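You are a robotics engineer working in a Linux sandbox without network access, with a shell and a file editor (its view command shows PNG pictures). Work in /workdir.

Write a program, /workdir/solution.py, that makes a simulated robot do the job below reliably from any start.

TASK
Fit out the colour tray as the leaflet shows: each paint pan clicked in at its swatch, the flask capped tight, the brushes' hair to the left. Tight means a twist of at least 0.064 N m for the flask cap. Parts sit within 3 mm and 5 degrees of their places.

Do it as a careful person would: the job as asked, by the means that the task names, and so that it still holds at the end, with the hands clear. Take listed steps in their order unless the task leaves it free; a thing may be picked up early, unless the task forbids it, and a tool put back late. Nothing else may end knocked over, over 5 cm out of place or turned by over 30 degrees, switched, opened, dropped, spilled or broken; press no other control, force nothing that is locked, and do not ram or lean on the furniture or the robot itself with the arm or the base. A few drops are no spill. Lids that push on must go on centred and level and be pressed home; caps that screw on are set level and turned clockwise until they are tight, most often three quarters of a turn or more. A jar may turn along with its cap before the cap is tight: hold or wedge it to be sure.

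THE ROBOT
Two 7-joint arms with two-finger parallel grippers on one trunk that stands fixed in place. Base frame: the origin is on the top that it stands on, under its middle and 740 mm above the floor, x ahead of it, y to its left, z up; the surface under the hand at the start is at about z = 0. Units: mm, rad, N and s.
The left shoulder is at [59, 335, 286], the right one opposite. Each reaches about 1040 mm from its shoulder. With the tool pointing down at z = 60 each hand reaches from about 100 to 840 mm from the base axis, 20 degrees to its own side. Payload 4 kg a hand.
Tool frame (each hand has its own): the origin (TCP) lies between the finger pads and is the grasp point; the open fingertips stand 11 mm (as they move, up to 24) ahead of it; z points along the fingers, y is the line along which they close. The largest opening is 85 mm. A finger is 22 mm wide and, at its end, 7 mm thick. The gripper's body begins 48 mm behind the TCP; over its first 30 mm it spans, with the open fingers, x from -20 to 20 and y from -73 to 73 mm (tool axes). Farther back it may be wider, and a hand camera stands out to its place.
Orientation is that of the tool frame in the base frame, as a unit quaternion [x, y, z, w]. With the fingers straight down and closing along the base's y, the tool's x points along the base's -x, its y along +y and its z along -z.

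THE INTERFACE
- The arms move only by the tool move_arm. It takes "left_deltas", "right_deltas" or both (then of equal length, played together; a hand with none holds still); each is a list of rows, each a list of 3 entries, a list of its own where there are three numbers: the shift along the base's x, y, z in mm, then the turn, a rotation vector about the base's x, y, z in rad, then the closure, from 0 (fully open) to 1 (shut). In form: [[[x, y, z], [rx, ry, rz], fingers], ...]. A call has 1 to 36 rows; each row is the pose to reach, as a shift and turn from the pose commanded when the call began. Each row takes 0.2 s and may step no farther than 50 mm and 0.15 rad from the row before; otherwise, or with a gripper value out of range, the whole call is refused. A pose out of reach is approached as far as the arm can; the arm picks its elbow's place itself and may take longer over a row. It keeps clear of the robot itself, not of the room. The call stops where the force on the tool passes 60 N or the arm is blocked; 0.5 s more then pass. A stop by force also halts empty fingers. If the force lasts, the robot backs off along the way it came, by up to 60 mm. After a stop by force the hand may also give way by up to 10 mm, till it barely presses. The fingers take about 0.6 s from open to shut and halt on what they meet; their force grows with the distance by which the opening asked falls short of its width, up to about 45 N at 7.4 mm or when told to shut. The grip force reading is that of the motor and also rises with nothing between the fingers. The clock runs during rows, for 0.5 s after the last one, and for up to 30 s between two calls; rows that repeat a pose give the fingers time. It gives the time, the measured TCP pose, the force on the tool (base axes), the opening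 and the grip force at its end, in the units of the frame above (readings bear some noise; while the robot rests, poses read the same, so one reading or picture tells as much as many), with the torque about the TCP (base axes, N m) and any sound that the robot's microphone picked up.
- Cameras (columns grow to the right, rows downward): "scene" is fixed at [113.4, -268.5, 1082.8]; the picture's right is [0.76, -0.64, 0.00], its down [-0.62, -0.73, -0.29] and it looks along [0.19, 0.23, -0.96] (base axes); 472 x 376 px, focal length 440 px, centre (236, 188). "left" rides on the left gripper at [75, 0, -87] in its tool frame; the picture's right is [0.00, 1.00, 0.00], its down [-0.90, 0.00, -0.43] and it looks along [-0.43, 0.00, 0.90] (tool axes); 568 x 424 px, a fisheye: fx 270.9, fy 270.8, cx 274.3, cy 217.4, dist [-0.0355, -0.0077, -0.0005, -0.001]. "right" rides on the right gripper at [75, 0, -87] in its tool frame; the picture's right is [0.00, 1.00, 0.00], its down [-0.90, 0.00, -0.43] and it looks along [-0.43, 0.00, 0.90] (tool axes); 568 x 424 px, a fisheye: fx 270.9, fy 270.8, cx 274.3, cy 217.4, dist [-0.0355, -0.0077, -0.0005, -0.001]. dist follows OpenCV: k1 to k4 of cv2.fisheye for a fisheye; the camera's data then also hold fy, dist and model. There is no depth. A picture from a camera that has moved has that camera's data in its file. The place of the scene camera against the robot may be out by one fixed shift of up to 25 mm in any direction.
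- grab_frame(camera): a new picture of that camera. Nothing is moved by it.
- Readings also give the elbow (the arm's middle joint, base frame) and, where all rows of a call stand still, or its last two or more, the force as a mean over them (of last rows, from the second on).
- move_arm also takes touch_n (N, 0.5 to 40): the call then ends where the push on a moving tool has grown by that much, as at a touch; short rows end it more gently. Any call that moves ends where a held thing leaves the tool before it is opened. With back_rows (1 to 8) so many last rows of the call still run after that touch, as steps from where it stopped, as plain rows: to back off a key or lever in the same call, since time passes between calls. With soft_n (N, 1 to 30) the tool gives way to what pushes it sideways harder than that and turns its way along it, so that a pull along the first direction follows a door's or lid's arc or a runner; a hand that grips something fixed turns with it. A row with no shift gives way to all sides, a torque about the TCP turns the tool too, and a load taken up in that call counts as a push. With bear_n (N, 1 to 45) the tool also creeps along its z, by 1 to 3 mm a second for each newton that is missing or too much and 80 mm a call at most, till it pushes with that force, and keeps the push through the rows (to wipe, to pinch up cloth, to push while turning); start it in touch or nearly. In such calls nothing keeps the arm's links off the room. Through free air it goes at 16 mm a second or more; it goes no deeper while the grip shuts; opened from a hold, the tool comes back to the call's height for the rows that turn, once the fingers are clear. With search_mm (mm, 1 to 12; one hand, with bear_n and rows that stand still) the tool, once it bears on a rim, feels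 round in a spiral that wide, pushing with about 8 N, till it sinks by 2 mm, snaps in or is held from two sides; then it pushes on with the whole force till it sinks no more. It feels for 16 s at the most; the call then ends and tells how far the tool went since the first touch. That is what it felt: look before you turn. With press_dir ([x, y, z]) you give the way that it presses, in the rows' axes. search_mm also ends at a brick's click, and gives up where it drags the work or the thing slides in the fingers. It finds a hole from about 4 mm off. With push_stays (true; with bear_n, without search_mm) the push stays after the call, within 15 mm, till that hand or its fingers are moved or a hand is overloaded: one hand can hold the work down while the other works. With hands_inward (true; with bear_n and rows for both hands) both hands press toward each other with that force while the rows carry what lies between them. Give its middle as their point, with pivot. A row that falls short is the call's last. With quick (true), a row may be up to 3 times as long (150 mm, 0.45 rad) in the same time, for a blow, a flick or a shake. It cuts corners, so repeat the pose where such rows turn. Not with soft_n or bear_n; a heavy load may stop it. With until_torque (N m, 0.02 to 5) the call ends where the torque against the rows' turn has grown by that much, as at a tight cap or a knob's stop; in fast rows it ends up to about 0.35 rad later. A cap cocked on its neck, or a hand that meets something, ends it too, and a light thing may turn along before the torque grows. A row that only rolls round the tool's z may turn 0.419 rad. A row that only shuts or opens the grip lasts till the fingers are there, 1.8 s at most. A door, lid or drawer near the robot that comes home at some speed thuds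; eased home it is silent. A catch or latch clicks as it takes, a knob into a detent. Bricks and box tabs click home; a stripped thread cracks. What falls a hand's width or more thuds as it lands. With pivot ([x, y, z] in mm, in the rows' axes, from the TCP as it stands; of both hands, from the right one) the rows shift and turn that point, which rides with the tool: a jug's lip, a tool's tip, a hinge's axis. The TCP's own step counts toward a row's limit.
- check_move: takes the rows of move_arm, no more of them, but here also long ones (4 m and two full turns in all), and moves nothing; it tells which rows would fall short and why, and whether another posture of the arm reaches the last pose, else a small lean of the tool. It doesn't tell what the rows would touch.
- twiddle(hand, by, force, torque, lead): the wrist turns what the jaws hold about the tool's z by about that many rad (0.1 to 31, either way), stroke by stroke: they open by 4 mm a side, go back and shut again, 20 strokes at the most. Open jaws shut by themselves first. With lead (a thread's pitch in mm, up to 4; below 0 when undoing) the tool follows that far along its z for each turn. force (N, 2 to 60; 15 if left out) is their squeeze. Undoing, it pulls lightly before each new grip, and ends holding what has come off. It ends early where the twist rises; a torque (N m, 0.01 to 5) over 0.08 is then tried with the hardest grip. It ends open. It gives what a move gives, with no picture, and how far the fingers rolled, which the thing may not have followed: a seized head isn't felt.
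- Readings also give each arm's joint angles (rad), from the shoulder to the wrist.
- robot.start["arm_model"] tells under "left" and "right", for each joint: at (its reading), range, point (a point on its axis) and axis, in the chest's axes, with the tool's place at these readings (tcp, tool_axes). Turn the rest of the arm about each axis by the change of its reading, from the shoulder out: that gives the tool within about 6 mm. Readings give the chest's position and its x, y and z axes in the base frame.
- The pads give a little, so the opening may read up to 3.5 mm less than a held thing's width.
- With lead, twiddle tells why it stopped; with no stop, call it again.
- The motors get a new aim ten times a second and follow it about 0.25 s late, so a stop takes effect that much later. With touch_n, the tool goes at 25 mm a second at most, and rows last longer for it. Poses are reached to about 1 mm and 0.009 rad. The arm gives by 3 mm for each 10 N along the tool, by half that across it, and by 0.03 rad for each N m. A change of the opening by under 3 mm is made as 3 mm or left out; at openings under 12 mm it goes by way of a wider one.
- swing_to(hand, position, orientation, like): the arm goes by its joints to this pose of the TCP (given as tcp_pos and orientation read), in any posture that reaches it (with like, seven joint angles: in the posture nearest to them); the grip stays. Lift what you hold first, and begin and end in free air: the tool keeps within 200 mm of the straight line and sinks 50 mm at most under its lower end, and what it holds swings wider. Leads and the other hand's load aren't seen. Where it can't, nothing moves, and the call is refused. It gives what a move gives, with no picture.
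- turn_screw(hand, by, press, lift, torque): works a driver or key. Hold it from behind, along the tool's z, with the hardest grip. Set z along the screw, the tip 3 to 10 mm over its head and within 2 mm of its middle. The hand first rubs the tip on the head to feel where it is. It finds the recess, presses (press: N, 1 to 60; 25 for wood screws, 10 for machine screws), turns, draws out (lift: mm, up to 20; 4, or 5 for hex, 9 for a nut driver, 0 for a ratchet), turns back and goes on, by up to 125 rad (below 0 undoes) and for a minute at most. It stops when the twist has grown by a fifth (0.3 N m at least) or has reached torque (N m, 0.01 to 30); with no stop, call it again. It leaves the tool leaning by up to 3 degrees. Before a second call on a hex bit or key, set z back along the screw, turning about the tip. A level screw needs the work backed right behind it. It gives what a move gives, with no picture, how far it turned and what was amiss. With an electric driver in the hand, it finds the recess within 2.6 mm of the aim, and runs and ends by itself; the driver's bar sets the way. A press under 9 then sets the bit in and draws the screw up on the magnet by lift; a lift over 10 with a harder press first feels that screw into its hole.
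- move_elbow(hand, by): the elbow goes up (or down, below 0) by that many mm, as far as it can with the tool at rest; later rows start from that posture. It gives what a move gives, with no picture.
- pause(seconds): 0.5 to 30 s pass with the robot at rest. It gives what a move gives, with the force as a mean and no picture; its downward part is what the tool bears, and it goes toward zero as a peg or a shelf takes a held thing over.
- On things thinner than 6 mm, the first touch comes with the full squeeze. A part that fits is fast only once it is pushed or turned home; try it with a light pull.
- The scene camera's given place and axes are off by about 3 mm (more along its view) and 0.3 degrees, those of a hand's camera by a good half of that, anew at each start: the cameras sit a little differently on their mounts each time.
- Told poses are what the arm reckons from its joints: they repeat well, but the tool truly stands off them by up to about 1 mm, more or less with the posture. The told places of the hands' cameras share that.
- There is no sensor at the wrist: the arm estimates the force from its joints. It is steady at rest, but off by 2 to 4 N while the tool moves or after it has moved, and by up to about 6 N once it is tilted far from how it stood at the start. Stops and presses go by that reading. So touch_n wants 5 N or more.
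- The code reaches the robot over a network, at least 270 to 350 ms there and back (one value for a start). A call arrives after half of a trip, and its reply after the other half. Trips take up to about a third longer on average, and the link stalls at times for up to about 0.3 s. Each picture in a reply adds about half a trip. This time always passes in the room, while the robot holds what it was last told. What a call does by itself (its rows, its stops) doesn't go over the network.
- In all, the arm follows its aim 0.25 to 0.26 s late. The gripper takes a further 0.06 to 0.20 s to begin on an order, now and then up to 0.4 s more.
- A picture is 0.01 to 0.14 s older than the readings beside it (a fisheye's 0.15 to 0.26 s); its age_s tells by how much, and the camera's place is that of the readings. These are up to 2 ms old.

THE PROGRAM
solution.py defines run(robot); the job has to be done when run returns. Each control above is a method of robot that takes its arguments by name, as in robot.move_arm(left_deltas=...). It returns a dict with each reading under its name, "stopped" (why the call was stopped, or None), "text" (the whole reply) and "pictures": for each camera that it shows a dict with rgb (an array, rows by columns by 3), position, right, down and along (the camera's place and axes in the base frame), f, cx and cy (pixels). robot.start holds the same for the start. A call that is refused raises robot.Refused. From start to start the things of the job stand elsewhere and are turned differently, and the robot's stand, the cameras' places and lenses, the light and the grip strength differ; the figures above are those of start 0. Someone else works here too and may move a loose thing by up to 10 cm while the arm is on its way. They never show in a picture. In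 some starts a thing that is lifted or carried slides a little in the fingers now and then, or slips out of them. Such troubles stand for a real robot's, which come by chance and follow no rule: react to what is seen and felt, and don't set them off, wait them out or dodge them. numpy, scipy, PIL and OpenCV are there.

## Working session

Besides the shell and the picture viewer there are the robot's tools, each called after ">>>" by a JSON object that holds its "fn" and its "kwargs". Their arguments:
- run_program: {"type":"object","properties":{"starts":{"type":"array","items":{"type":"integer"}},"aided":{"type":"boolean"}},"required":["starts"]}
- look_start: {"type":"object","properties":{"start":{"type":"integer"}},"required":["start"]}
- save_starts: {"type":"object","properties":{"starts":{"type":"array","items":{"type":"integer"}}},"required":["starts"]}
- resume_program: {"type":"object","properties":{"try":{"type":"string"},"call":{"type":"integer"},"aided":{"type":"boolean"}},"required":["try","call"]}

Start 0 reads:
time_s: 0.0
left_tcp_pos: [418.2, 191.4, 328.6]
left_orientation: [-0.001, 1.0, 0.0, 0.0]
left_force: [0.0, 0.0, 0.0]
left_moment: [0.0, 0.0, 0.0]
left_gripper_width: 85.1
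left_grasp_force: 0.0
left_joint angles: [-0.148, 0.237, -0.653, 1.569, 0.145, 1.384, 2.621]
left_elbow: [153.0, 351.0, 696.1]
right_tcp_pos: [478.0, -259.9, 320.3]
right_orientation: [0.001, 1.0, -0.001, 0.001]
right_force: [0.0, 0.0, 0.0]
right_moment: [0.0, 0.0, 0.0]
right_gripper_width: 85.1
right_grasp_force: 0.0
right_joint angles: [-0.602, 0.585, -1.325, 1.461, 0.567, 1.527, 2.436]
right_elbow: [242.1, -466.9, 640.1]
chest position: [-0.0, 0.0, 285.7]
chest axes: [[1.0, 0.0004, 0.0], [-0.0004, 1.0, 0.0], [0.0, 0.0, 1.0]]
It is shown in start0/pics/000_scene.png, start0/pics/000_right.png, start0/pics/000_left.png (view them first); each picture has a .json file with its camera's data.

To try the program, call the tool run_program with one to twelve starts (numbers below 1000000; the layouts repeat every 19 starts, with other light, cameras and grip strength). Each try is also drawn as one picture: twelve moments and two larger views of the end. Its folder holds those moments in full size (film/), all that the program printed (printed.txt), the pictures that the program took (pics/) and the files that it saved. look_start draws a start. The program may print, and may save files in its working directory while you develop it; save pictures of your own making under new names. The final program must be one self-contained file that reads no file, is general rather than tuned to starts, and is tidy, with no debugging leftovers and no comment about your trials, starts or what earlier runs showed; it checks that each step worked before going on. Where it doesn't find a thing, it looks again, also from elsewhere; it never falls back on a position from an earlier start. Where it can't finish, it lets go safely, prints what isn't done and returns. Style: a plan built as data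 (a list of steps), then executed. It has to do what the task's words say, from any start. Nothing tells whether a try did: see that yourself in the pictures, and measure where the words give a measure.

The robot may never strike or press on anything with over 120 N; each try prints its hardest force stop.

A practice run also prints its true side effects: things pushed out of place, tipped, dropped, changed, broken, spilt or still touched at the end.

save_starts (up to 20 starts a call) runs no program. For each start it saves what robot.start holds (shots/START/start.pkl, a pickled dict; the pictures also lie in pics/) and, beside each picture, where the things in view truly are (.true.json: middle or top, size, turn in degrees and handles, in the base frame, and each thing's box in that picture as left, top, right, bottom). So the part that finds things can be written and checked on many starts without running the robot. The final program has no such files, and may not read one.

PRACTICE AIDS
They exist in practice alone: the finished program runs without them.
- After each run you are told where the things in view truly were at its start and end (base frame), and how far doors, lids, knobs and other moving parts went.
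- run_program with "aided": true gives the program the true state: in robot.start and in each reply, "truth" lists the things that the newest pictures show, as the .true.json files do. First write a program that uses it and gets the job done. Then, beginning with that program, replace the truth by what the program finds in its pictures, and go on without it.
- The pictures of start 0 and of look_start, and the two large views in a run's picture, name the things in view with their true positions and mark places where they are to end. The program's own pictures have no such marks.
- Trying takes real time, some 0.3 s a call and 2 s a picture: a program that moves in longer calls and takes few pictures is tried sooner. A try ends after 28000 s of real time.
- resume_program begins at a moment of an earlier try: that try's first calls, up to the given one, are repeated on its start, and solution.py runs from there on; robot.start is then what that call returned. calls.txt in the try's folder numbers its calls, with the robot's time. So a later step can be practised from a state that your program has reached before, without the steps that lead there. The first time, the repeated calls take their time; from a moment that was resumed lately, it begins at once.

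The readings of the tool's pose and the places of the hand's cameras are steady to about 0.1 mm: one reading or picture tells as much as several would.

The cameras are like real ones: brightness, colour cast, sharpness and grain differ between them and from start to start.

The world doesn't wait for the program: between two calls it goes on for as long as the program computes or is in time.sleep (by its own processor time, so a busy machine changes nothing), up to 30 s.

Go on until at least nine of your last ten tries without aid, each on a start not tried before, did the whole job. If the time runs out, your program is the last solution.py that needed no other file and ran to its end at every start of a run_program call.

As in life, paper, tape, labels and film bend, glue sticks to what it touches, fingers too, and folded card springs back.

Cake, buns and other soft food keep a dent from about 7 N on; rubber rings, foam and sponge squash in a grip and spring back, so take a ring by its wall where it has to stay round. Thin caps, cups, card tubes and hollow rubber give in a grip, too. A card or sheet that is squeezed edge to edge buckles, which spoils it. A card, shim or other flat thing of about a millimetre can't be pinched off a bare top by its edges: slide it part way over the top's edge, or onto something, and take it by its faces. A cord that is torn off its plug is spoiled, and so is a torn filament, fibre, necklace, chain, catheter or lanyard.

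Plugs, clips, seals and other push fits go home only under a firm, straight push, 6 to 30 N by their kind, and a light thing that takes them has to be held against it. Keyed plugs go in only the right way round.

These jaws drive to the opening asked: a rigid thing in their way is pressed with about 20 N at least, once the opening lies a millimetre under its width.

```bash
cd /workdir; ls -laR . | head -50; cat start0/pics/*.json; python3 -c "import cv2, numpy, scipy; print(cv2.__version__, numpy.__version__, scipy.__version__)"; nproc; free -g
```

```text
.:
total 16
drwxr-xr-x  4 agent agent 4096 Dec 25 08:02 .
drwxr-xr-x 22 root  root  4096 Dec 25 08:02 ..
drwxr-xr-x  2 agent agent 4096 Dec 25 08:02 pics
drwxr-xr-x  3 agent agent 4096 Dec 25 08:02 start0

./pics:
total 8
drwxr-xr-x 2 agent agent 4096 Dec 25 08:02 .
drwxr-xr-x 4 agent agent 4096 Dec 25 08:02 ..

./start0:
total 12
drwxr-xr-x 3 agent agent 4096 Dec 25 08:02 .
drwxr-xr-x 4 agent agent 4096 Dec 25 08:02 ..
drwxr-xr-x 2 agent agent 4096 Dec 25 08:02 pics

./start0/pics:
total 1020
drwxr-xr-x 2 agent agent   4096 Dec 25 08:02 .
drwxr-xr-x 3 agent agent   4096 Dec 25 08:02 ..
-rw-r--r-- 1 agent agent    270 Jan  1  1970 000_left.json
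-rw-r--r-- 1 agent agent 363084 Jan  1  1970 000_left.png
-rw-r--r-- 1 agent agent    273 Jan  1  1970 000_right.json
-rw-r--r-- 1 agent agent 315553 Jan  1  1970 000_right.png
-rw-r--r-- 1 agent agent    196 Jan  1  1970 000_scene.json
-rw-r--r-- 1 agent agent 335996 Jan  1  1970 000_scene.png
{"position": [343.4, 191.8, 415.9], "right": [-0.0023, 1.0, 0.0002], "down": [0.9032, 0.0021, 0.4293], "along": [0.4293, 0.0011, -0.9032], "f": 270.9, "cx": 274.3, "cy": 217.4, "fy": 270.8, "dist": [-0.0355, -0.0077, -0.0005, -0.001], "model": "fisheye", "age_s": 0.168}{"position": [403.3, -260.1, 407.9], "right": [0.0006, 1.0, -0.0009], "down": [0.9025, -0.0002, 0.4308], "along": [0.4308, -0.0011, -0.9025], "f": 270.9, "cx": 274.3, "cy": 217.4, "fy": 270.8, "dist": [-0.0355, -0.0077, -0.0005, -0.001], "model": "fisheye", "age_s": 0.222}{"position": [113.4, -268.5, 1082.8], "right": [0.7645, -0.6446, 0.0], "down": [-0.616, -0.7307, -0.2944], "along": [0.1897, 0.2251, -0.9557], "f": 439.5, "cx": 236.0, "cy": 188.0, "age_s": 0.096}4.12.0 2.3.5 1.16.1
2
               total        used        free      shared  buff/cache   available
Mem:               3           0           3           0           0           3
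Swap:              0           0           0
```

View /workdir/start0/pics/000_scene.png

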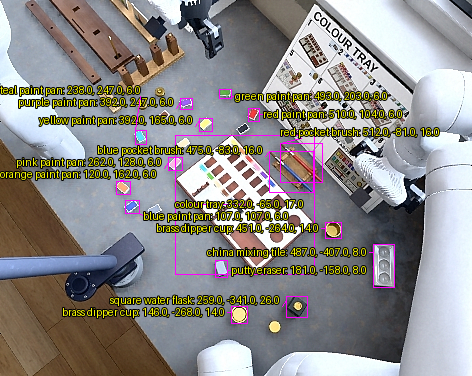

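View /workdir/start0/pics/000_right.png

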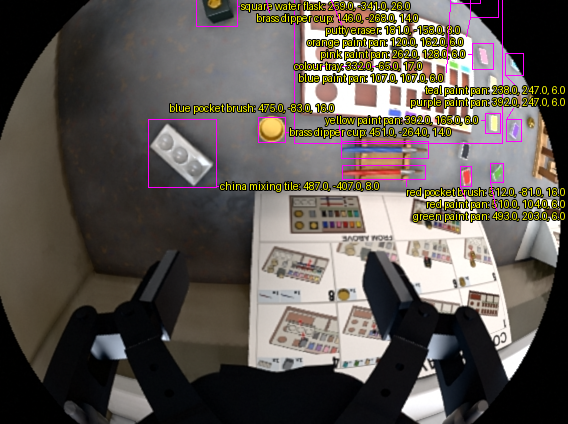

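View /workdir/start0/pics/000_left.png

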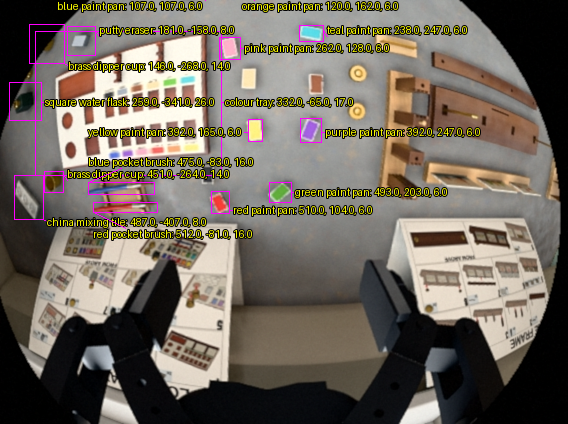

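>>> {"fn": "save_starts", "kwargs": {"starts": [0,1,2,3,4,5,6,7,8,9,10,11,12,13,14,15,16,17,18]}}

```text
shots/0: start.pkl, pics/000_scene.true.json, pics/000_right.true.json, pics/000_left.true.json
shots/1: start.pkl, pics/000_scene.true.json, pics/000_right.true.json, pics/000_left.true.json
shots/2: start.pkl, pics/000_scene.true.json, pics/000_right.true.json, pics/000_left.true.json
shots/3: start.pkl, pics/000_scene.true.json, pics/000_right.true.json, pics/000_left.true.json
shots/4: start.pkl, pics/000_scene.true.json, pics/000_right.true.json, pics/000_left.true.json
shots/5: start.pkl, pics/000_scene.true.json, pics/000_right.true.json, pics/000_left.true.json
shots/6: start.pkl, pics/000_scene.true.json, pics/000_right.true.json, pics/000_left.true.json
shots/7: start.pkl, pics/000_scene.true.json, pics/000_right.true.json, pics/000_left.true.json
shots/8: start.pkl, pics/000_scene.true.json, pics/000_right.true.json, pics/000_left.true.json
shots/9: start.pkl, pics/000_scene.true.json, pics/000_right.true.json, pics/000_left.true.json
shots/10: start.pkl, pics/000_scene.true.json, pics/000_right.true.json, pics/000_left.true.json
shots/11: start.pkl, pics/000_scene.true.json, pics/000_right.true.json, pics/000_left.true.json
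shots/12: start.pkl, pics/000_scene.true.json, pics/000_right.true.json, pics/000_left.true.json
shots/13: start.pkl, pics/000_scene.true.json, pics/000_right.true.json, pics/000_left.true.json
shots/14: start.pkl, pics/000_scene.true.json, pics/000_right.true.json, pics/000_left.true.json
shots/15: start.pkl, pics/000_scene.true.json, pics/000_right.true.json, pics/000_left.true.json
shots/16: start.pkl, pics/000_scene.true.json, pics/000_right.true.json, pics/000_left.true.json
shots/17: start.pkl, pics/000_scene.true.json, pics/000_right.true.json, pics/000_left.true.json
shots/18: start.pkl, pics/000_scene.true.json, pics/000_right.true.json, pics/000_left.true.json
```

```bash
cd /workdir; ls -R shots | head -40; cat shots/0/pics/*scene.true.json
```

```text
shots:
0
1
10
11
12
13
14
15
16
17
18
2
3
4
5
6
7
8
9

shots/0:
pics
start.pkl

shots/0/pics:
000_left.json
000_left.png
000_left.true.json
000_right.json
000_right.png
000_right.true.json
000_scene.json
000_scene.png
000_scene.true.json

shots/1:
pics
start.pkl

{"time_s": 0.0, "things": [{"name": "colour tray", "centre": [332.0, -65.0, 17.0], "size": [316.0, 194.0, 34.0], "yaw": -90.0, "tilt": 0, "foot_top_z": [0.0, 34.0], "box": [175, 135, 314, 274]}, {"name": "square water flask", "centre": [259.0, -341.0, 26.0], "size": [34.0, 34.0, 52.0], "yaw": -76.0, "tilt": 0, "foot_top_z": [0.0, 52.0], "box": [286, 296, 307, 317]}, {"name": "brass dipper cup", "centre": [451.0, -264.0, 14.0], "size": [36.0, 36.0, 28.0], "yaw": -44.0, "tilt": 0, "foot_top_z": [0.0, 28.0], "box": [325, 222, 341, 238]}, {"name": "brass dipper cup", "centre": [146.0, -268.0, 14.0], "size": [36.0, 36.0, 28.0], "yaw": -165.0, "tilt": 0, "foot_top_z": [0.0, 28.0], "box": [231, 306, 247, 323]}, {"name": "putty eraser", "centre": [181.0, -158.0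, 8.0], "size": [22.0, 34.0, 16.0], "yaw": -20.0, "tilt": 0, "foot_top_z": [0.0, 16.0], "box": [215, 260, 227, 277]}, {"name": "china mixing tile", "centre": [487.0, -407.0, 8.0], "size": [100.0, 48.0, 15.0], "yaw": -135.0, "tilt": 0, "foot_top_z": [0.0, 15.0], "box": [373, 244, 394, 287]}, {"name": "red pocket brush", "centre": [512.0, -81.0, 16.0], "size": [150.0, 9.0, 9.0], "yaw": -86.0, "tilt": 9, "foot_top_z": [11.0, 22.0], "box": [280, 143, 322, 182]}, {"name": "blue pocket brush", "centre": [475.0, -83.0, 16.0], "size": [150.0, 9.0, 9.0], "yaw": -86.0, "tilt": 9, "foot_top_z": [11.0, 22.0], "box": [269, 151, 313, 192]}, {"name": "yellow paint pan", "centre": [392.0, 165.0, 6.0], "size": [19.0, 30.0, 11.0], "yaw": -83.0, "tilt": 0, "foot_top_z": [0.0, 11.0], "box": [199, 118, 212, 131]}, {"name": "orange paint pan", "centre": [120.0, 162.0, 6.0], "size": [19.0, 30.0, 11.0], "yaw": 12.0, "tilt": 0, "foot_top_z": [0.0, 11.0], "box": [116, 181, 130, 194]}, {"name": "red paint pan", "centre": [510.0, 104.0, 6.0], "size": [19.0, 30.0, 11.0], "yaw": 114.0, "tilt": 0, "foot_top_z": [0.0, 11.0], "box": [248, 108, 259, 121]}, {"name": "pink paint pan", "centre": [262.0, 128.0, 6.0], "size": [19.0, 30.0, 11.0], "yaw": -79.0, "tilt": 0, "foot_top_z": [0.0, 11.0], "box": [168, 157, 182, 170]}, {"name": "purple paint pan", "centre": [392.0, 247.0, 6.0], "size": [19.0, 30.0, 11.0], "yaw": 70.0, "tilt": 0, "foot_top_z": [0.0, 11.0], "box": [180, 98, 192, 109]}, {"name": "blue paint pan", "centre": [107.0, 107.0, 6.0], "size": [19.0, 30.0, 11.0], "yaw": -91.0, "tilt": 0, "foot_top_z": [0.0, 11.0], "box": [125, 200, 139, 213]}, {"name": "teal paint pan", "centre": [238.0, 247.0, 6.0], "size": [19.0, 30.0, 11.0], "yaw": 172.0, "tilt": 0, "foot_top_z": [0.0, 11.0], "box": [135, 130,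 146, 144]}, {"name": "green paint pan", "centre": [493.0, 203.0, 6.0], "size": [19.0, 30.0, 11.0], "yaw": -136.0, "tilt": 0, "foot_top_z": [0.0, 11.0], "box": [219, 89, 231, 98]}]}
```

```bash
cd /workdir; mkdir -p v; cat > tools.py <<'E'
import cv2, numpy as np, json, pickle, glob
def up(p,s,out,box=None):
    im=cv2.imread(p)
    if box: im=im[box[1]:box[3],box[0]:box[2]]
    cv2.imwrite(out,cv2.resize(im,None,fx=s,fy=s,interpolation=cv2.INTER_CUBIC))
def mont(ps,cols,out,s=1.0):
    ims=[cv2.imread(p) if isinstance(p,str) else p for p in ps]
    ims=[cv2.resize(i,None,fx=s,fy=s,interpolation=cv2.INTER_CUBIC if s>1 else cv2.INTER_AREA) for i in ims]
    h=max(i.shape[0] for i in ims); w=max(i.shape[1] for i in ims)
    rows=(len(ims)+cols-1)//cols
    M=np.zeros((rows*h,cols*w,3),np.uint8)
    for k,i in enumerate(ims): M[k//cols*h:k//cols*h+i.shape[0],k%cols*w:k%cols*w+i.shape[1]]=i
    cv2.imwrite(out,M)
E
python3 -c "
from tools import *
up('shots/0/pics/000_scene.png',3,'v/a.png')
mont([f'shots/{i}/pics/000_scene.png' for i in range(1,10)],3,'v/b.png',1.2)
mont([f'shots/{i}/pics/000_scene.png' for i in range(10,19)],3,'v/c.png',1.2)
d=pickle.load(open('shots/0/start.pkl','rb'))
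for k,v in d.items():
    if k!='pictures': print(k,v)
print({k:list(v.keys()) for k,v in d['pictures'].items()})
"
```

```text
stopped None
text time_s: 0.0
left_tcp_pos: [418.2, 191.4, 328.6]
left_orientation: [-0.001, 1.0, 0.0, 0.0]
left_force: [0.0, 0.0, 0.0]
left_moment: [0.0, 0.0, 0.0]
left_gripper_width: 85.1
left_grasp_force: 0.0
left_joint angles: [-0.148, 0.237, -0.653, 1.569, 0.145, 1.384, 2.621]
left_elbow: [153.0, 351.0, 696.1]
right_tcp_pos: [478.0, -259.9, 320.3]
right_orientation: [0.001, 1.0, -0.001, 0.001]
right_force: [0.0, 0.0, 0.0]
right_moment: [0.0, 0.0, 0.0]
right_gripper_width: 85.1
right_grasp_force: 0.0
right_joint angles: [-0.602, 0.585, -1.325, 1.461, 0.567, 1.527, 2.436]
right_elbow: [242.1, -466.9, 640.1]
chest position: [-0.0, 0.0, 285.7]
chest axes: [[1.0, 0.0004, 0.0], [-0.0004, 1.0, 0.0], [0.0, 0.0, 1.0]]
time_s 0.0
left_tcp_pos [418.2, 191.4, 328.6]
left_orientation [-0.001, 1.0, 0.0, 0.0]
left_force [0.0, 0.0, 0.0]
left_moment [0.0, 0.0, 0.0]
left_gripper_width 85.1
left_grasp_force 0.0
left_joint angles [-0.148, 0.237, -0.653, 1.569, 0.145, 1.384, 2.621]
left_elbow [153.0, 351.0, 696.1]
right_tcp_pos [478.0, -259.9, 320.3]
right_orientation [0.001, 1.0, -0.001, 0.001]
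right_force [0.0, 0.0, 0.0]
right_moment [0.0, 0.0, 0.0]
right_gripper_width 85.1
right_grasp_force 0.0
right_joint angles [-0.602, 0.585, -1.325, 1.461, 0.567, 1.527, 2.436]
right_elbow [242.1, -466.9, 640.1]
chest position [-0.0, 0.0, 285.7]
chest axes [[1.0, 0.0004, 0.0], [-0.0004, 1.0, 0.0], [0.0, 0.0, 1.0]]
arm_model {'left': {'at': [-0.14748, 0.23771, -0.65293, 1.5694, 0.14539, 1.38457, 2.62183], 'range': [[-3.05433, 3.05433], [-2.19911, 2.19911], [-3.05433, 3.05433], [0.03491, 2.53073], [-3.05433, 3.05433], [-2.04204, 2.04204], [-3.05433, 3.05433]], 'point': [[60.0, 330.0, -128.3], [59.2, 335.3, 0.0], [107.3, 348.9, 204.5], [153.3, 350.6, 409.9], [328.1, 243.5, 372.1], [418.4, 191.7, 352.4], [418.2, 191.5, 185.0]], 'axis': [[0.0, 0.0, -1.0], [-0.147, 0.9891, 0.0], [0.2329, 0.0346, 0.9719], [0.4673, 0.8725, -0.143], [0.8532, -0.4874, -0.1856], [0.4959, 0.8684, -0.0006], [-0.0007, -0.0003, -1.0]], 'slides': [False, False, False, False, False, False, False], 'tcp': [418.1, 191.4, 42.9], 'tool_axes': [[-1.0, -0.0008, 0.0007], [-0.0008, 1.0, -0.0003], [-0.0007, -0.0003, -1.0]]}, 'right': {'at': [-0.60214, 0.58538, -1.32418, 1.46154, 0.56776, 1.52751, 2.43631], 'range': [[-3.05433, 3.05433], [-2.19911, 2.19911], [-3.05433, 3.05433], [0.03491, 2.53073], [-3.05433, 3.05433], [-2.04204, 2.04204], [-3.05433, 3.05433]], 'point': [[60.0, -330.0, -128.3], [57.0, -334.4, 0.0], [149.2, -405.5, 175.4], [241.6, -467.2, 354.1], [397.1, -328.4, 348.5], [477.8, -259.9, 343.9], [477.8, -259.9, 176.5]], 'axis': [[0.0, 0.0, 1.0], [0.5664, 0.8241, 0.0], [-0.4554, 0.313, -0.8335], [-0.5278, 0.659, 0.5359], [-0.7624, -0.6457, 0.0433], [-0.6464, 0.763, -0.0016], [-0.001, 0.0013, 1.0]], 'slides': [False, False, False, False, False, False, False], 'tcp': [478.0, -260.1, 34.4], 'tool_axes': [[-1.0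, 0.0024, -0.001], [0.0024, 1.0, -0.0013], [0.001, -0.0013, -1.0]]}}
{'scene': ['position', 'right', 'down', 'along', 'f', 'cx', 'cy', 'age_s', 'rgb'], 'right': ['position', 'right', 'down', 'along', 'f', 'cx', 'cy', 'fy', 'dist', 'model', 'age_s', 'rgb'], 'left': ['position', 'right', 'down', 'along', 'f', 'cx', 'cy', 'fy', 'dist', 'model', 'age_s', 'rgb']}
```

View /workdir/v/a.png

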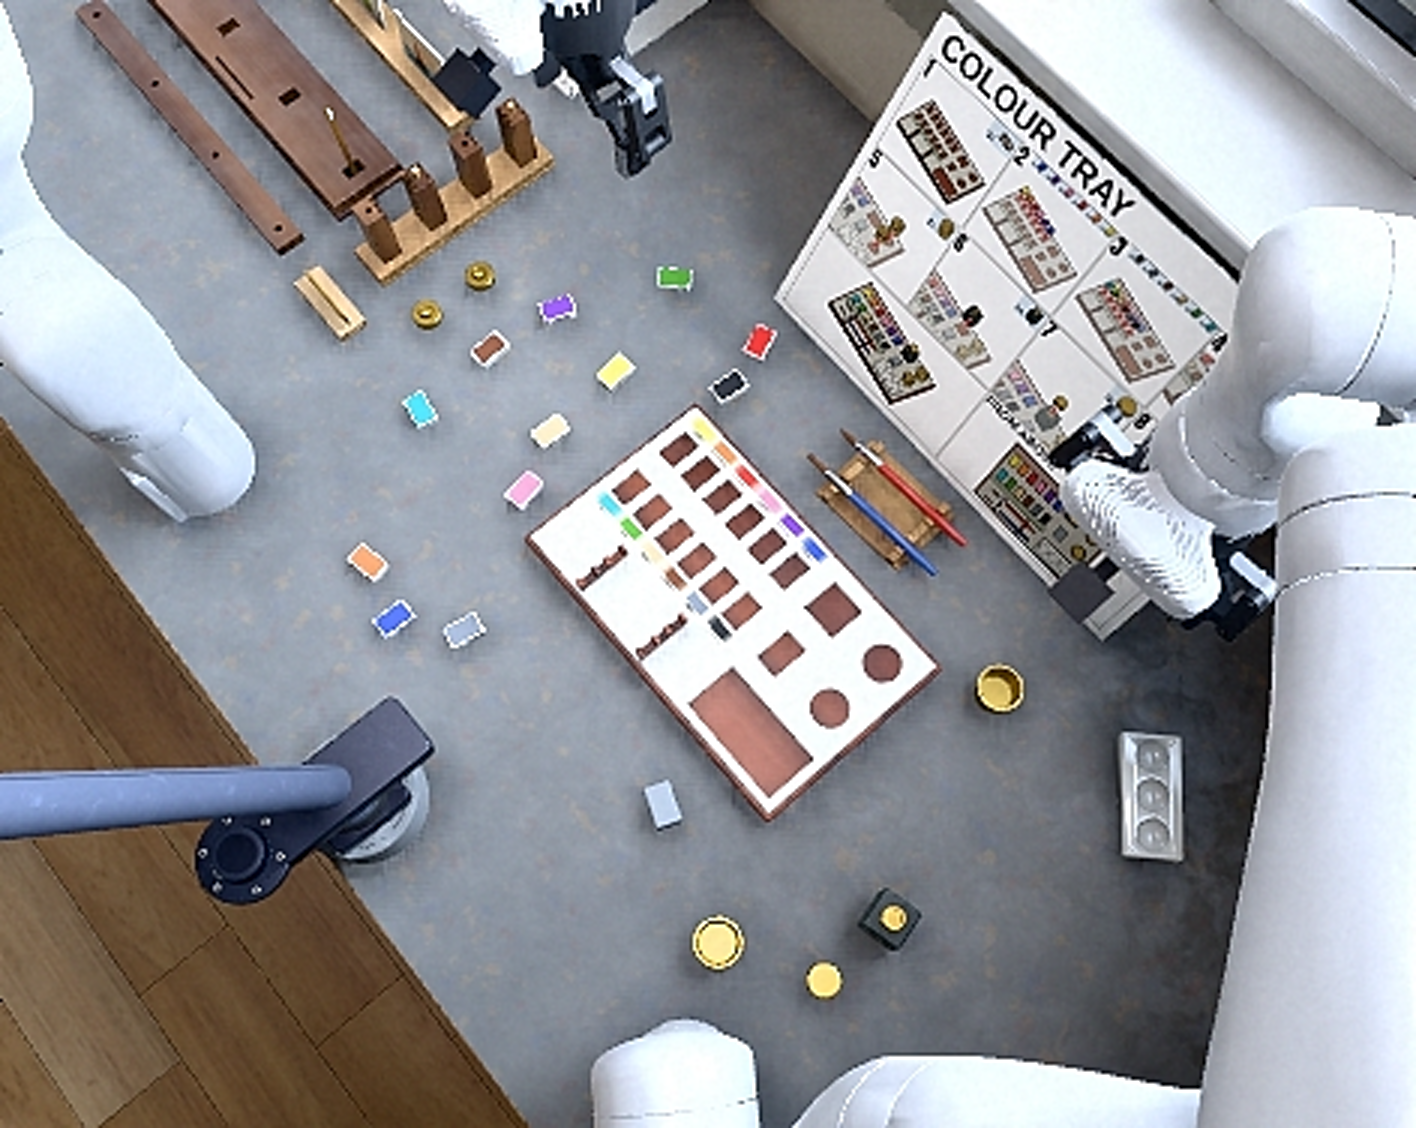

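View /workdir/v/b.png

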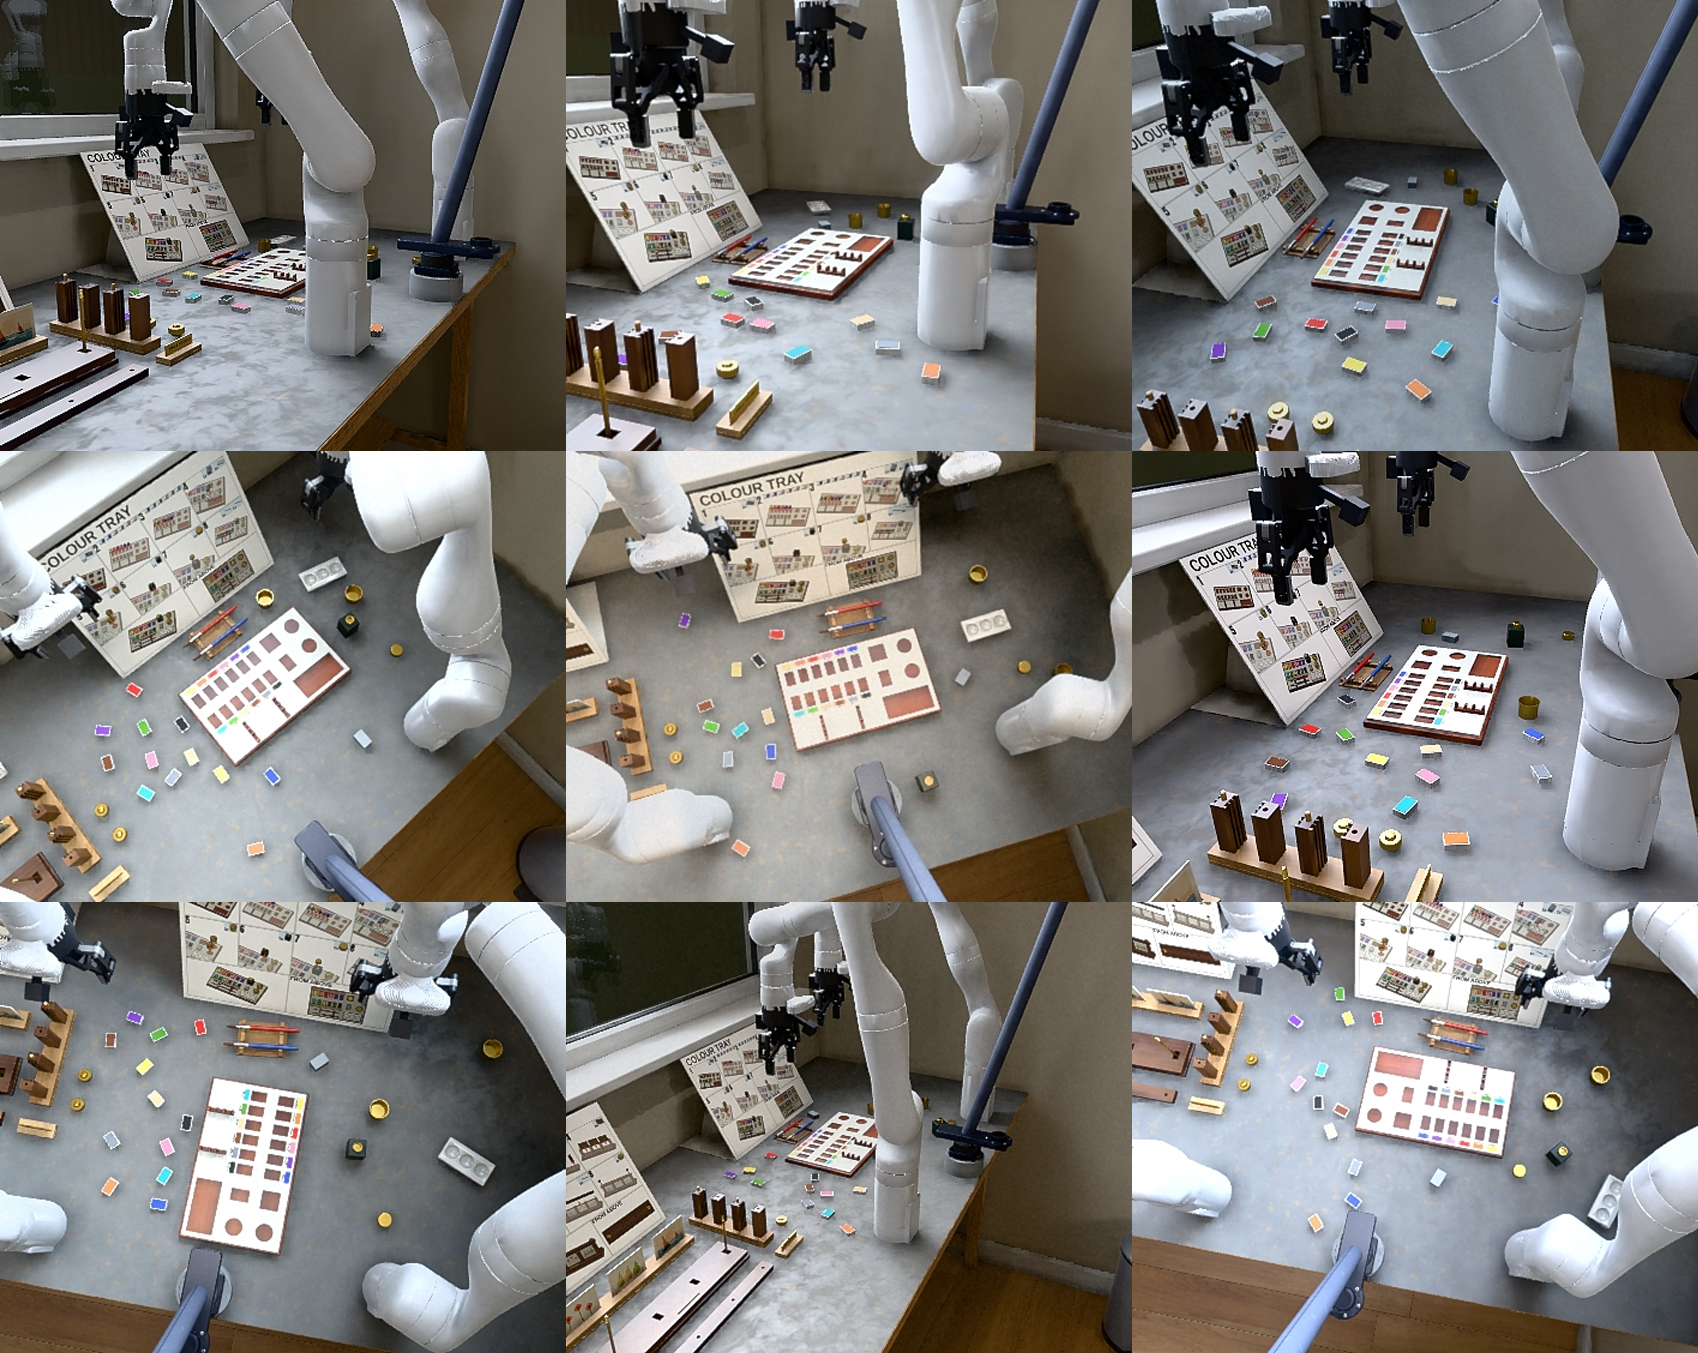

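View /workdir/v/c.png

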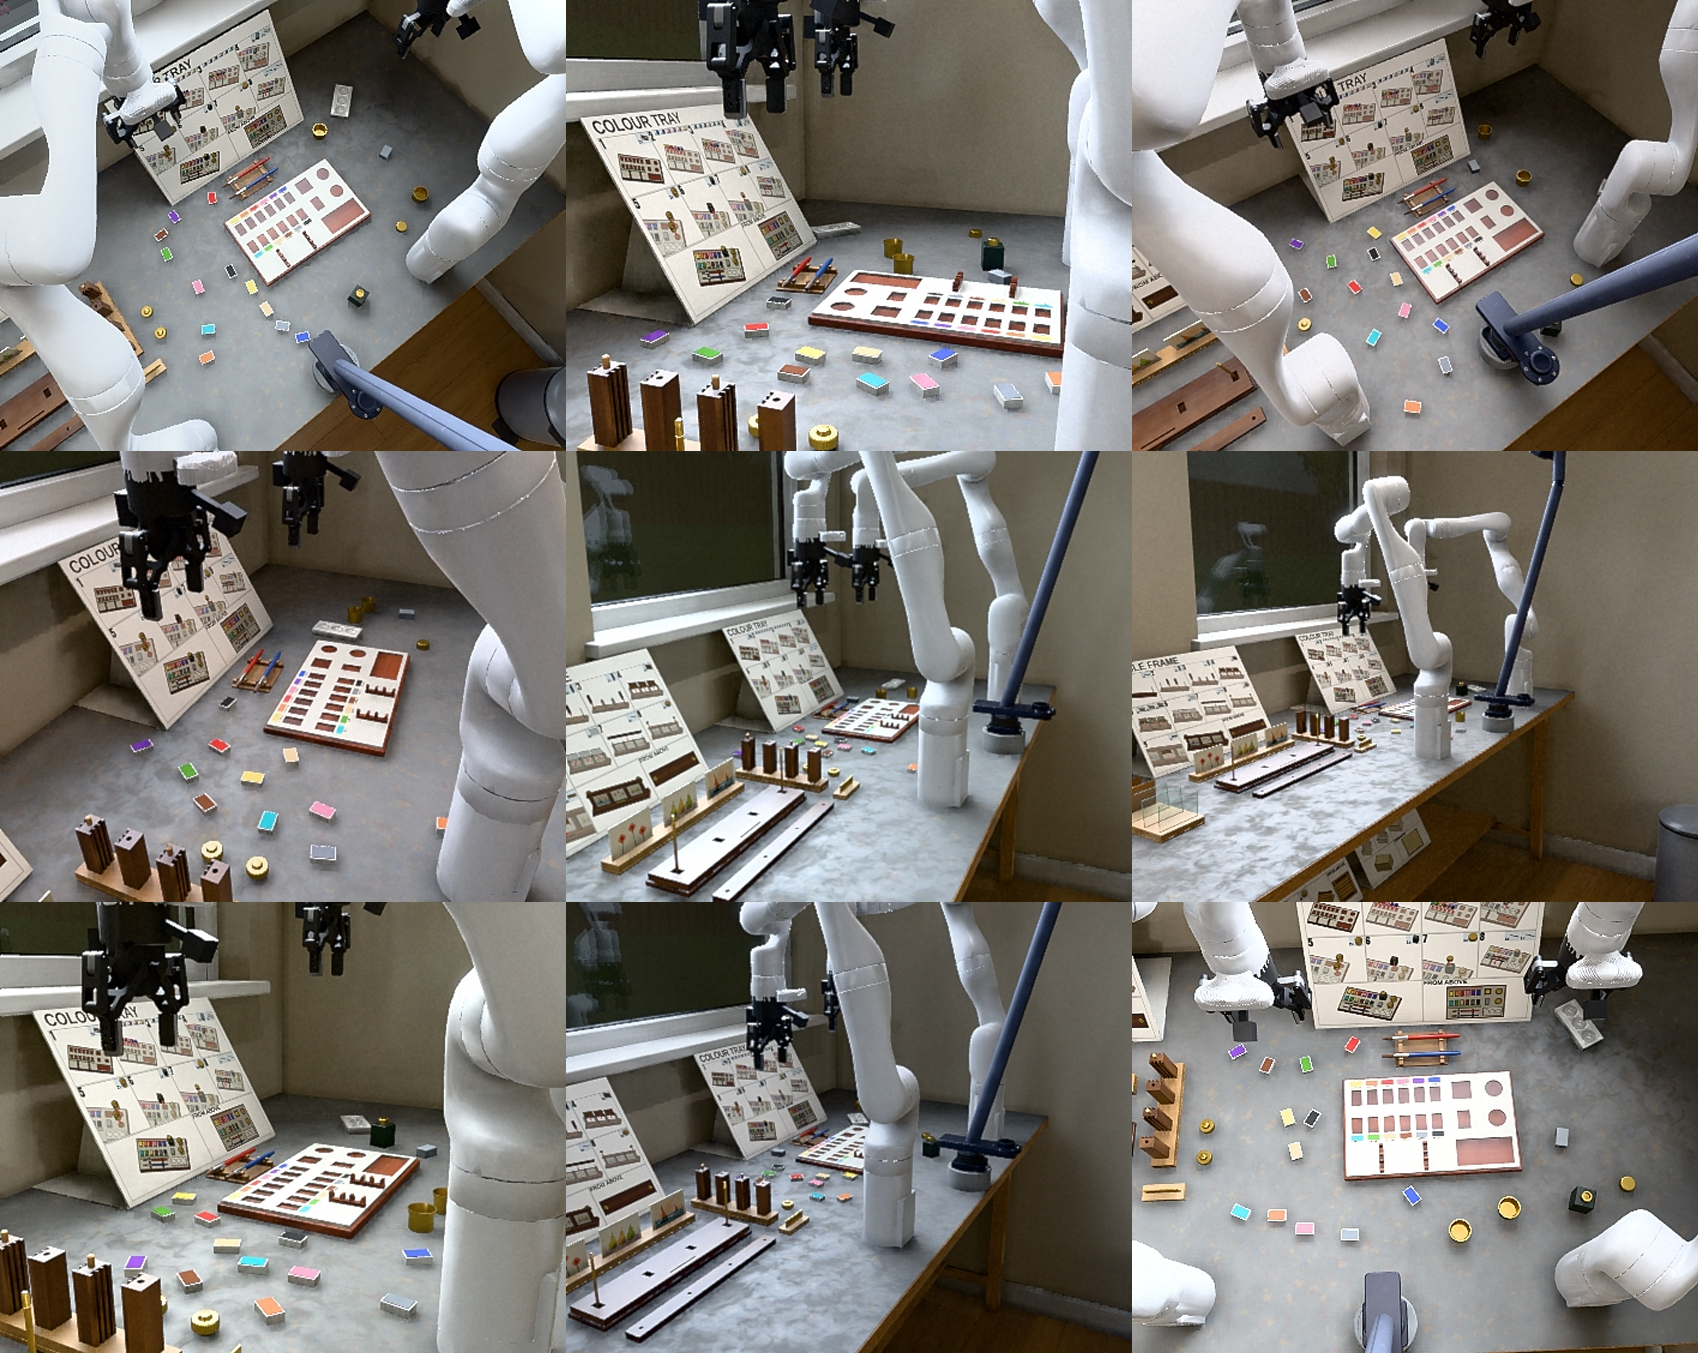

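```bash
cd /workdir; python3 -c "
from tools import *
allt={}
for i in range(19):
    T={}
    for c in ['scene','left','right']:
        for t in json.load(open(f'shots/{i}/pics/000_{c}.true.json'))['things']:
            T[(t['name'],tuple(t['centre']))]=t
    d=pickle.load(open(f'shots/{i}/start.pkl','rb'))
    print(i,d['left_tcp_pos'],d['right_tcp_pos'],d['chest position'],len(T), d['pictures']['left']['rgb'].shape,d['pictures']['left']['f'],d['pictures']['right']['f'],d['pictures']['scene']['rgb'].shape)
    for k,t in T.items():
        allt.setdefault(t['name'],[]).append((i,t['centre'],t['yaw'],t['size'],[k for k in t if k not in ('name','centre','size','yaw','tilt','foot_top_z','box')]))
for n,v in allt.items():
    c=np.array([x[1] for x in v])
    print(n,len(v),c.min(0),c.max(0),set(tuple(x[3]) for x in v),set(tuple(x[4]) for x in v))
for n in ['colour tray','red pocket brush','blue pocket brush','square water flask','china mixing tile']:
    print(n)
    for x in allt[n]: print('  ',x[:3])
"
```

```text
0 [418.2, 191.4, 328.6] [478.0, -259.9, 320.3] [-0.0, 0.0, 285.7] 16 (424, 568, 3) 270.9 270.9 (376, 472, 3)
1 [467.5, 278.3, 241.5] [438.2, -139.1, 326.8] [0.0, 0.0, 285.7] 16 (424, 568, 3) 270.9 270.9 (376, 472, 3)
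2 [409.0, 446.7, 276.1] [376.0, 16.1, 321.1] [0.1, 0.0, 285.8] 16 (424, 568, 3) 270.9 270.9 (376, 472, 3)
3 [477.2, 260.9, 295.2] [442.2, -127.2, 284.1] [0.0, 0.2, 285.8] 16 (424, 568, 3) 270.9 270.9 (376, 472, 3)
4 [536.3, 92.0, 302.0] [469.0, -416.3, 250.5] [-0.0, 0.0, 285.9] 16 (424, 568, 3) 270.9 270.9 (376, 472, 3)
5 [421.1, 184.1, 347.4] [485.6, -244.2, 266.5] [-0.1, 0.1, 285.8] 16 (424, 568, 3) 270.9 270.9 (376, 472, 3)
6 [476.7, 261.3, 256.5] [444.8, -115.8, 267.1] [-0.1, 0.1, 285.8] 16 (424, 568, 3) 270.9 270.9 (376, 472, 3)
7 [469.8, 273.6, 251.1] [492.4, -230.1, 282.4] [0.3, -0.0, 285.8] 16 (424, 568, 3) 270.9 270.9 (376, 472, 3)
8 [400.8, 225.3, 300.3] [446.8, -108.6, 313.6] [-0.0, 0.1, 285.8] 16 (424, 568, 3) 270.9 270.9 (376, 472, 3)
9 [419.0, 189.8, 298.2] [472.9, -266.0, 243.2] [0.1, -0.0, 286.0] 16 (424, 568, 3) 270.9 270.9 (376, 472, 3)
10 [541.7, 36.6, 327.4] [390.3, -490.4, 340.1] [-0.1, 0.1, 285.8] 16 (424, 568, 3) 270.9 270.9 (376, 472, 3)
11 [421.2, 184.6, 289.1] [488.5, -238.0, 291.8] [-0.0, 0.0, 285.9] 16 (424, 568, 3) 270.9 270.9 (376, 472, 3)
12 [429.9, 162.6, 338.5] [487.4, -330.9, 284.8] [0.0, 0.1, 285.8] 16 (424, 568, 3) 270.9 270.9 (376, 472, 3)
13 [461.6, 287.6, 271.2] [447.6, -105.4, 243.3] [-0.2, -0.0, 285.8] 16 (424, 568, 3) 270.9 270.9 (376, 472, 3)
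14 [437.4, 141.6, 345.2] [426.4, -171.2, 322.8] [-0.1, 0.2, 285.8] 16 (424, 568, 3) 270.9 270.9 (376, 472, 3)
15 [432.6, 156.4, 298.3] [463.2, -284.4, 322.5] [0.2, -0.1, 285.8] 16 (424, 568, 3) 270.9 270.9 (376, 472, 3)
16 [456.8, 294.9, 244.4] [431.9, -157.2, 318.4] [0.0, 0.1, 286.0] 16 (424, 568, 3) 270.9 270.9 (376, 472, 3)
17 [419.1, 190.6, 284.7] [430.4, -161.2, 321.0] [-0.1, -0.2, 286.0] 16 (424, 568, 3) 270.9 270.9 (376, 472, 3)
18 [433.2, 153.8, 257.1] [453.0, -300.4, 242.2] [0.0, -0.0, 285.9] 16 (424, 568, 3) 270.9 270.9 (376, 472, 3)
colour tray 19 [ 238. -150.   17.] [347. 114.  17.] {(316.0, 194.0, 34.0)} {()}
square water flask 19 [ -27. -377.   26.] [347. -42.  26.] {(34.0, 34.0, 52.0)} {()}
brass dipper cup 38 [ 124. -466.   14.] [548. 103.  14.] {(36.0, 36.0, 28.0)} {()}
putty eraser 19 [ 126. -448.    8.] [504.  51.   8.] {(22.0, 34.0, 16.0)} {()}
china mixing tile 19 [  85. -494.    8.] [ 546. -189.    8.] {(100.0, 48.0, 15.0)} {()}
red pocket brush 19 [ 410. -130.   16.] [519. 120.  16.] {(150.0, 9.0, 9.0)} {()}
blue pocket brush 19 [ 373. -130.   16.] [482. 120.  16.] {(150.0, 9.0, 9.0)} {()}
yellow paint pan 19 [249.  41.   6.] [504. 318.   6.] {(19.0, 30.0, 11.0)} {()}
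orange paint pan 19 [-11.  89.   6.] [258. 448.   6.] {(19.0, 30.0, 11.0)} {()}
red paint pan 19 [277. -12.   6.] [514. 393.   6.] {(19.0, 30.0, 11.0)} {()}
pink paint pan 19 [ 96. 126.   6.] [377. 396.   6.] {(19.0, 30.0, 11.0)} {()}
purple paint pan 19 [392.  92.   6.] [570. 540.   6.] {(19.0, 30.0, 11.0)} {()}
blue paint pan 19 [ 87. -50.   6.] [229. 195.   6.] {(19.0, 30.0, 11.0)} {()}
teal paint pan 19 [155. 117.   6.] [384. 455.   6.] {(19.0, 30.0, 11.0)} {()}
green paint pan 19 [241. 109.   6.] [548. 318.   6.] {(19.0, 30.0, 11.0)} {()}
colour tray
   (0, [332.0, -65.0, 17.0], -90.0)
   (1, [338.0, 20.0, 17.0], -90.0)
   (2, [338.0, 114.0, 17.0], -94.0)
   (3, [345.0, -6.0, 17.0], -88.0)
   (4, [346.0, -140.0, 17.0], -91.0)
   (5, [238.0, -30.0, 17.0], -90.0)
   (6, [344.0, 29.0, 17.0], -88.0)
   (7, [241.0, -28.0, 17.0], 180.0)
   (8, [338.0, 20.0, 17.0], -90.0)
   (9, [340.0, -95.0, 17.0], 89.0)
   (10, [331.0, -150.0, 17.0], -92.0)
   (11, [259.0, -21.0, 17.0], 1.0)
   (12, [242.0, -96.0, 17.0], -90.0)
   (13, [320.0, 11.0, 17.0], -85.0)
   (14, [347.0, -72.0, 17.0], -90.0)
   (15, [308.0, -96.0, 17.0], -93.0)
   (16, [346.0, 24.0, 17.0], -90.0)
   (17, [338.0, -80.0, 17.0], -90.0)
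   (18, [344.0, -89.0, 17.0], -89.0)
red pocket brush
   (0, [512.0, -81.0, 16.0], -86.0)
   (1, [508.0, 7.0, 16.0], -90.0)
   (2, [519.0, 120.0, 16.0], -90.0)
   (3, [519.0, 20.0, 16.0], -90.0)
   (4, [519.0, -130.0, 16.0], -90.0)
   (5, [411.0, -61.0, 16.0], -93.0)
   (6, [519.0, 20.0, 16.0], -90.0)
   (7, [514.0, -11.0, 16.0], -84.0)
   (8, [513.0, 28.0, 16.0], -94.0)
   (9, [515.0, -105.0, 16.0], -93.0)
   (10, [510.0, -119.0, 16.0], -91.0)
   (11, [499.0, -80.0, 16.0], -83.0)
   (12, [410.0, -80.0, 16.0], -91.0)
   (13, [505.0, 20.0, 16.0], -83.0)
   (14, [515.0, -85.0, 16.0], -91.0)
   (15, [506.0, 5.0, 16.0], -103.0)
   (16, [519.0, 20.0, 16.0], -90.0)
   (17, [511.0, -90.0, 16.0], -90.0)
   (18, [519.0, -80.0, 16.0], -90.0)
blue pocket brush
   (0, [475.0, -83.0, 16.0], -86.0)
   (1, [471.0, 7.0, 16.0], -90.0)
   (2, [482.0, 120.0, 16.0], -90.0)
   (3, [482.0, 20.0, 16.0], -90.0)
   (4, [482.0, -130.0, 16.0], -90.0)
   (5, [374.0, -59.0, 16.0], -93.0)
   (6, [482.0, 20.0, 16.0], -90.0)
   (7, [477.0, -15.0, 16.0], -84.0)
   (8, [476.0, 30.0, 16.0], -94.0)
   (9, [478.0, -103.0, 16.0], -93.0)
   (10, [473.0, -118.0, 16.0], -91.0)
   (11, [462.0, -84.0, 16.0], -83.0)
   (12, [373.0, -79.0, 16.0], -91.0)
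   (13, [468.0, 16.0, 16.0], -83.0)
   (14, [478.0, -84.0, 16.0], -91.0)
   (15, [470.0, 13.0, 16.0], -103.0)
   (16, [482.0, 20.0, 16.0], -90.0)
   (17, [474.0, -90.0, 16.0], -90.0)
   (18, [482.0, -80.0, 16.0], -90.0)
square water flask
   (0, [259.0, -341.0, 26.0], -76.0)
   (1, [158.0, -53.0, 26.0], 171.0)
   (2, [220.0, -94.0, 26.0], -175.0)
   (3, [153.0, -156.0, 26.0], -47.0)
   (4, [325.0, -355.0, 26.0], -96.0)
   (5, [12.0, -111.0, 26.0], -174.0)
   (6, [257.0, -230.0, 26.0], -76.0)
   (7, [303.0, -232.0, 26.0], 5.0)
   (8, [118.0, -157.0, 26.0], -43.0)
   (9, [270.0, -363.0, 26.0], -39.0)
   (10, [93.0, -142.0, 26.0], -162.0)
   (11, [217.0, -248.0, 26.0], 13.0)
   (12, [-27.0, -106.0, 26.0], -45.0)
   (13, [94.0, -42.0, 26.0], -114.0)
   (14, [179.0, -199.0, 26.0], 122.0)
   (15, [307.0, -377.0, 26.0], -103.0)
   (16, [347.0, -233.0, 26.0], -17.0)
   (17, [148.0, -141.0, 26.0], 161.0)
   (18, [188.0, -343.0, 26.0], 73.0)
china mixing tile
   (0, [487.0, -407.0, 8.0], -135.0)
   (1, [488.0, -239.0, 8.0], -91.0)
   (2, [487.0, -261.0, 8.0], -59.0)
   (3, [473.0, -245.0, 8.0], 165.0)
   (4, [455.0, -402.0, 8.0], 76.0)
   (5, [296.0, -339.0, 8.0], 92.0)
   (6, [85.0, -189.0, 8.0], 94.0)
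   (7, [320.0, -445.0, 8.0], 66.0)
   (8, [381.0, -396.0, 8.0], 164.0)
   (9, [194.0, -478.0, 8.0], 159.0)
   (10, [533.0, -457.0, 8.0], -47.0)
   (11, [546.0, -371.0, 8.0], 48.0)
   (12, [132.0, -494.0, 8.0], 26.0)
   (13, [407.0, -209.0, 8.0], 178.0)
   (14, [441.0, -450.0, 8.0], -91.0)
   (15, [297.0, -479.0, 8.0], 147.0)
   (16, [437.0, -328.0, 8.0], 122.0)
   (17, [458.0, -316.0, 8.0], 127.0)
   (18, [536.0, -388.0, 8.0], 26.0)
```

>>> {"fn": "look_start", "kwargs": {"start": 18}}

```text
time_s: 0.0
left_tcp_pos: [433.2, 153.8, 257.1]
left_orientation: [-0.001, 1.0, 0.0, 0.0]
left_force: [0.0, 0.0, 0.0]
left_moment: [0.0, 0.0, 0.0]
left_gripper_width: 85.2
left_grasp_force: 0.1
left_joint angles: [-0.059, 0.379, -0.691, 1.653, 0.255, 1.204, 2.45]
left_elbow: [210.9, 346.1, 677.9]
right_tcp_pos: [453.0, -300.4, 242.2]
right_orientation: [0.0, 1.0, -0.001, 0.0]
right_force: [0.0, 0.0, 0.0]
right_moment: [0.0, 0.0, 0.0]
right_gripper_width: 85.2
right_grasp_force: 0.1
right_joint angles: [-0.785, 0.768, -1.529, 1.733, 0.778, 1.426, 2.272]
right_elbow: [256.0, -541.0, 593.0]
chest position: [0.0, -0.0, 285.9]
chest axes: [[1.0, 0.0004, 0.0], [-0.0004, 1.0, 0.0], [0.0, 0.0, 1.0]]
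pictures: runs/002_start18/pics/000_scene.png, runs/002_start18/pics/000_right.png, runs/002_start18/pics/000_left.png
```

```bash
cd /workdir; python3 -c "
from tools import *
up('runs/002_start18/pics/000_scene.png',3,'v/a.png')
mont([f'shots/{i}/pics/000_right.png' for i in [3,6,8,13]],2,'v/b.png',1.5)
"
```

```text
(no output)
```

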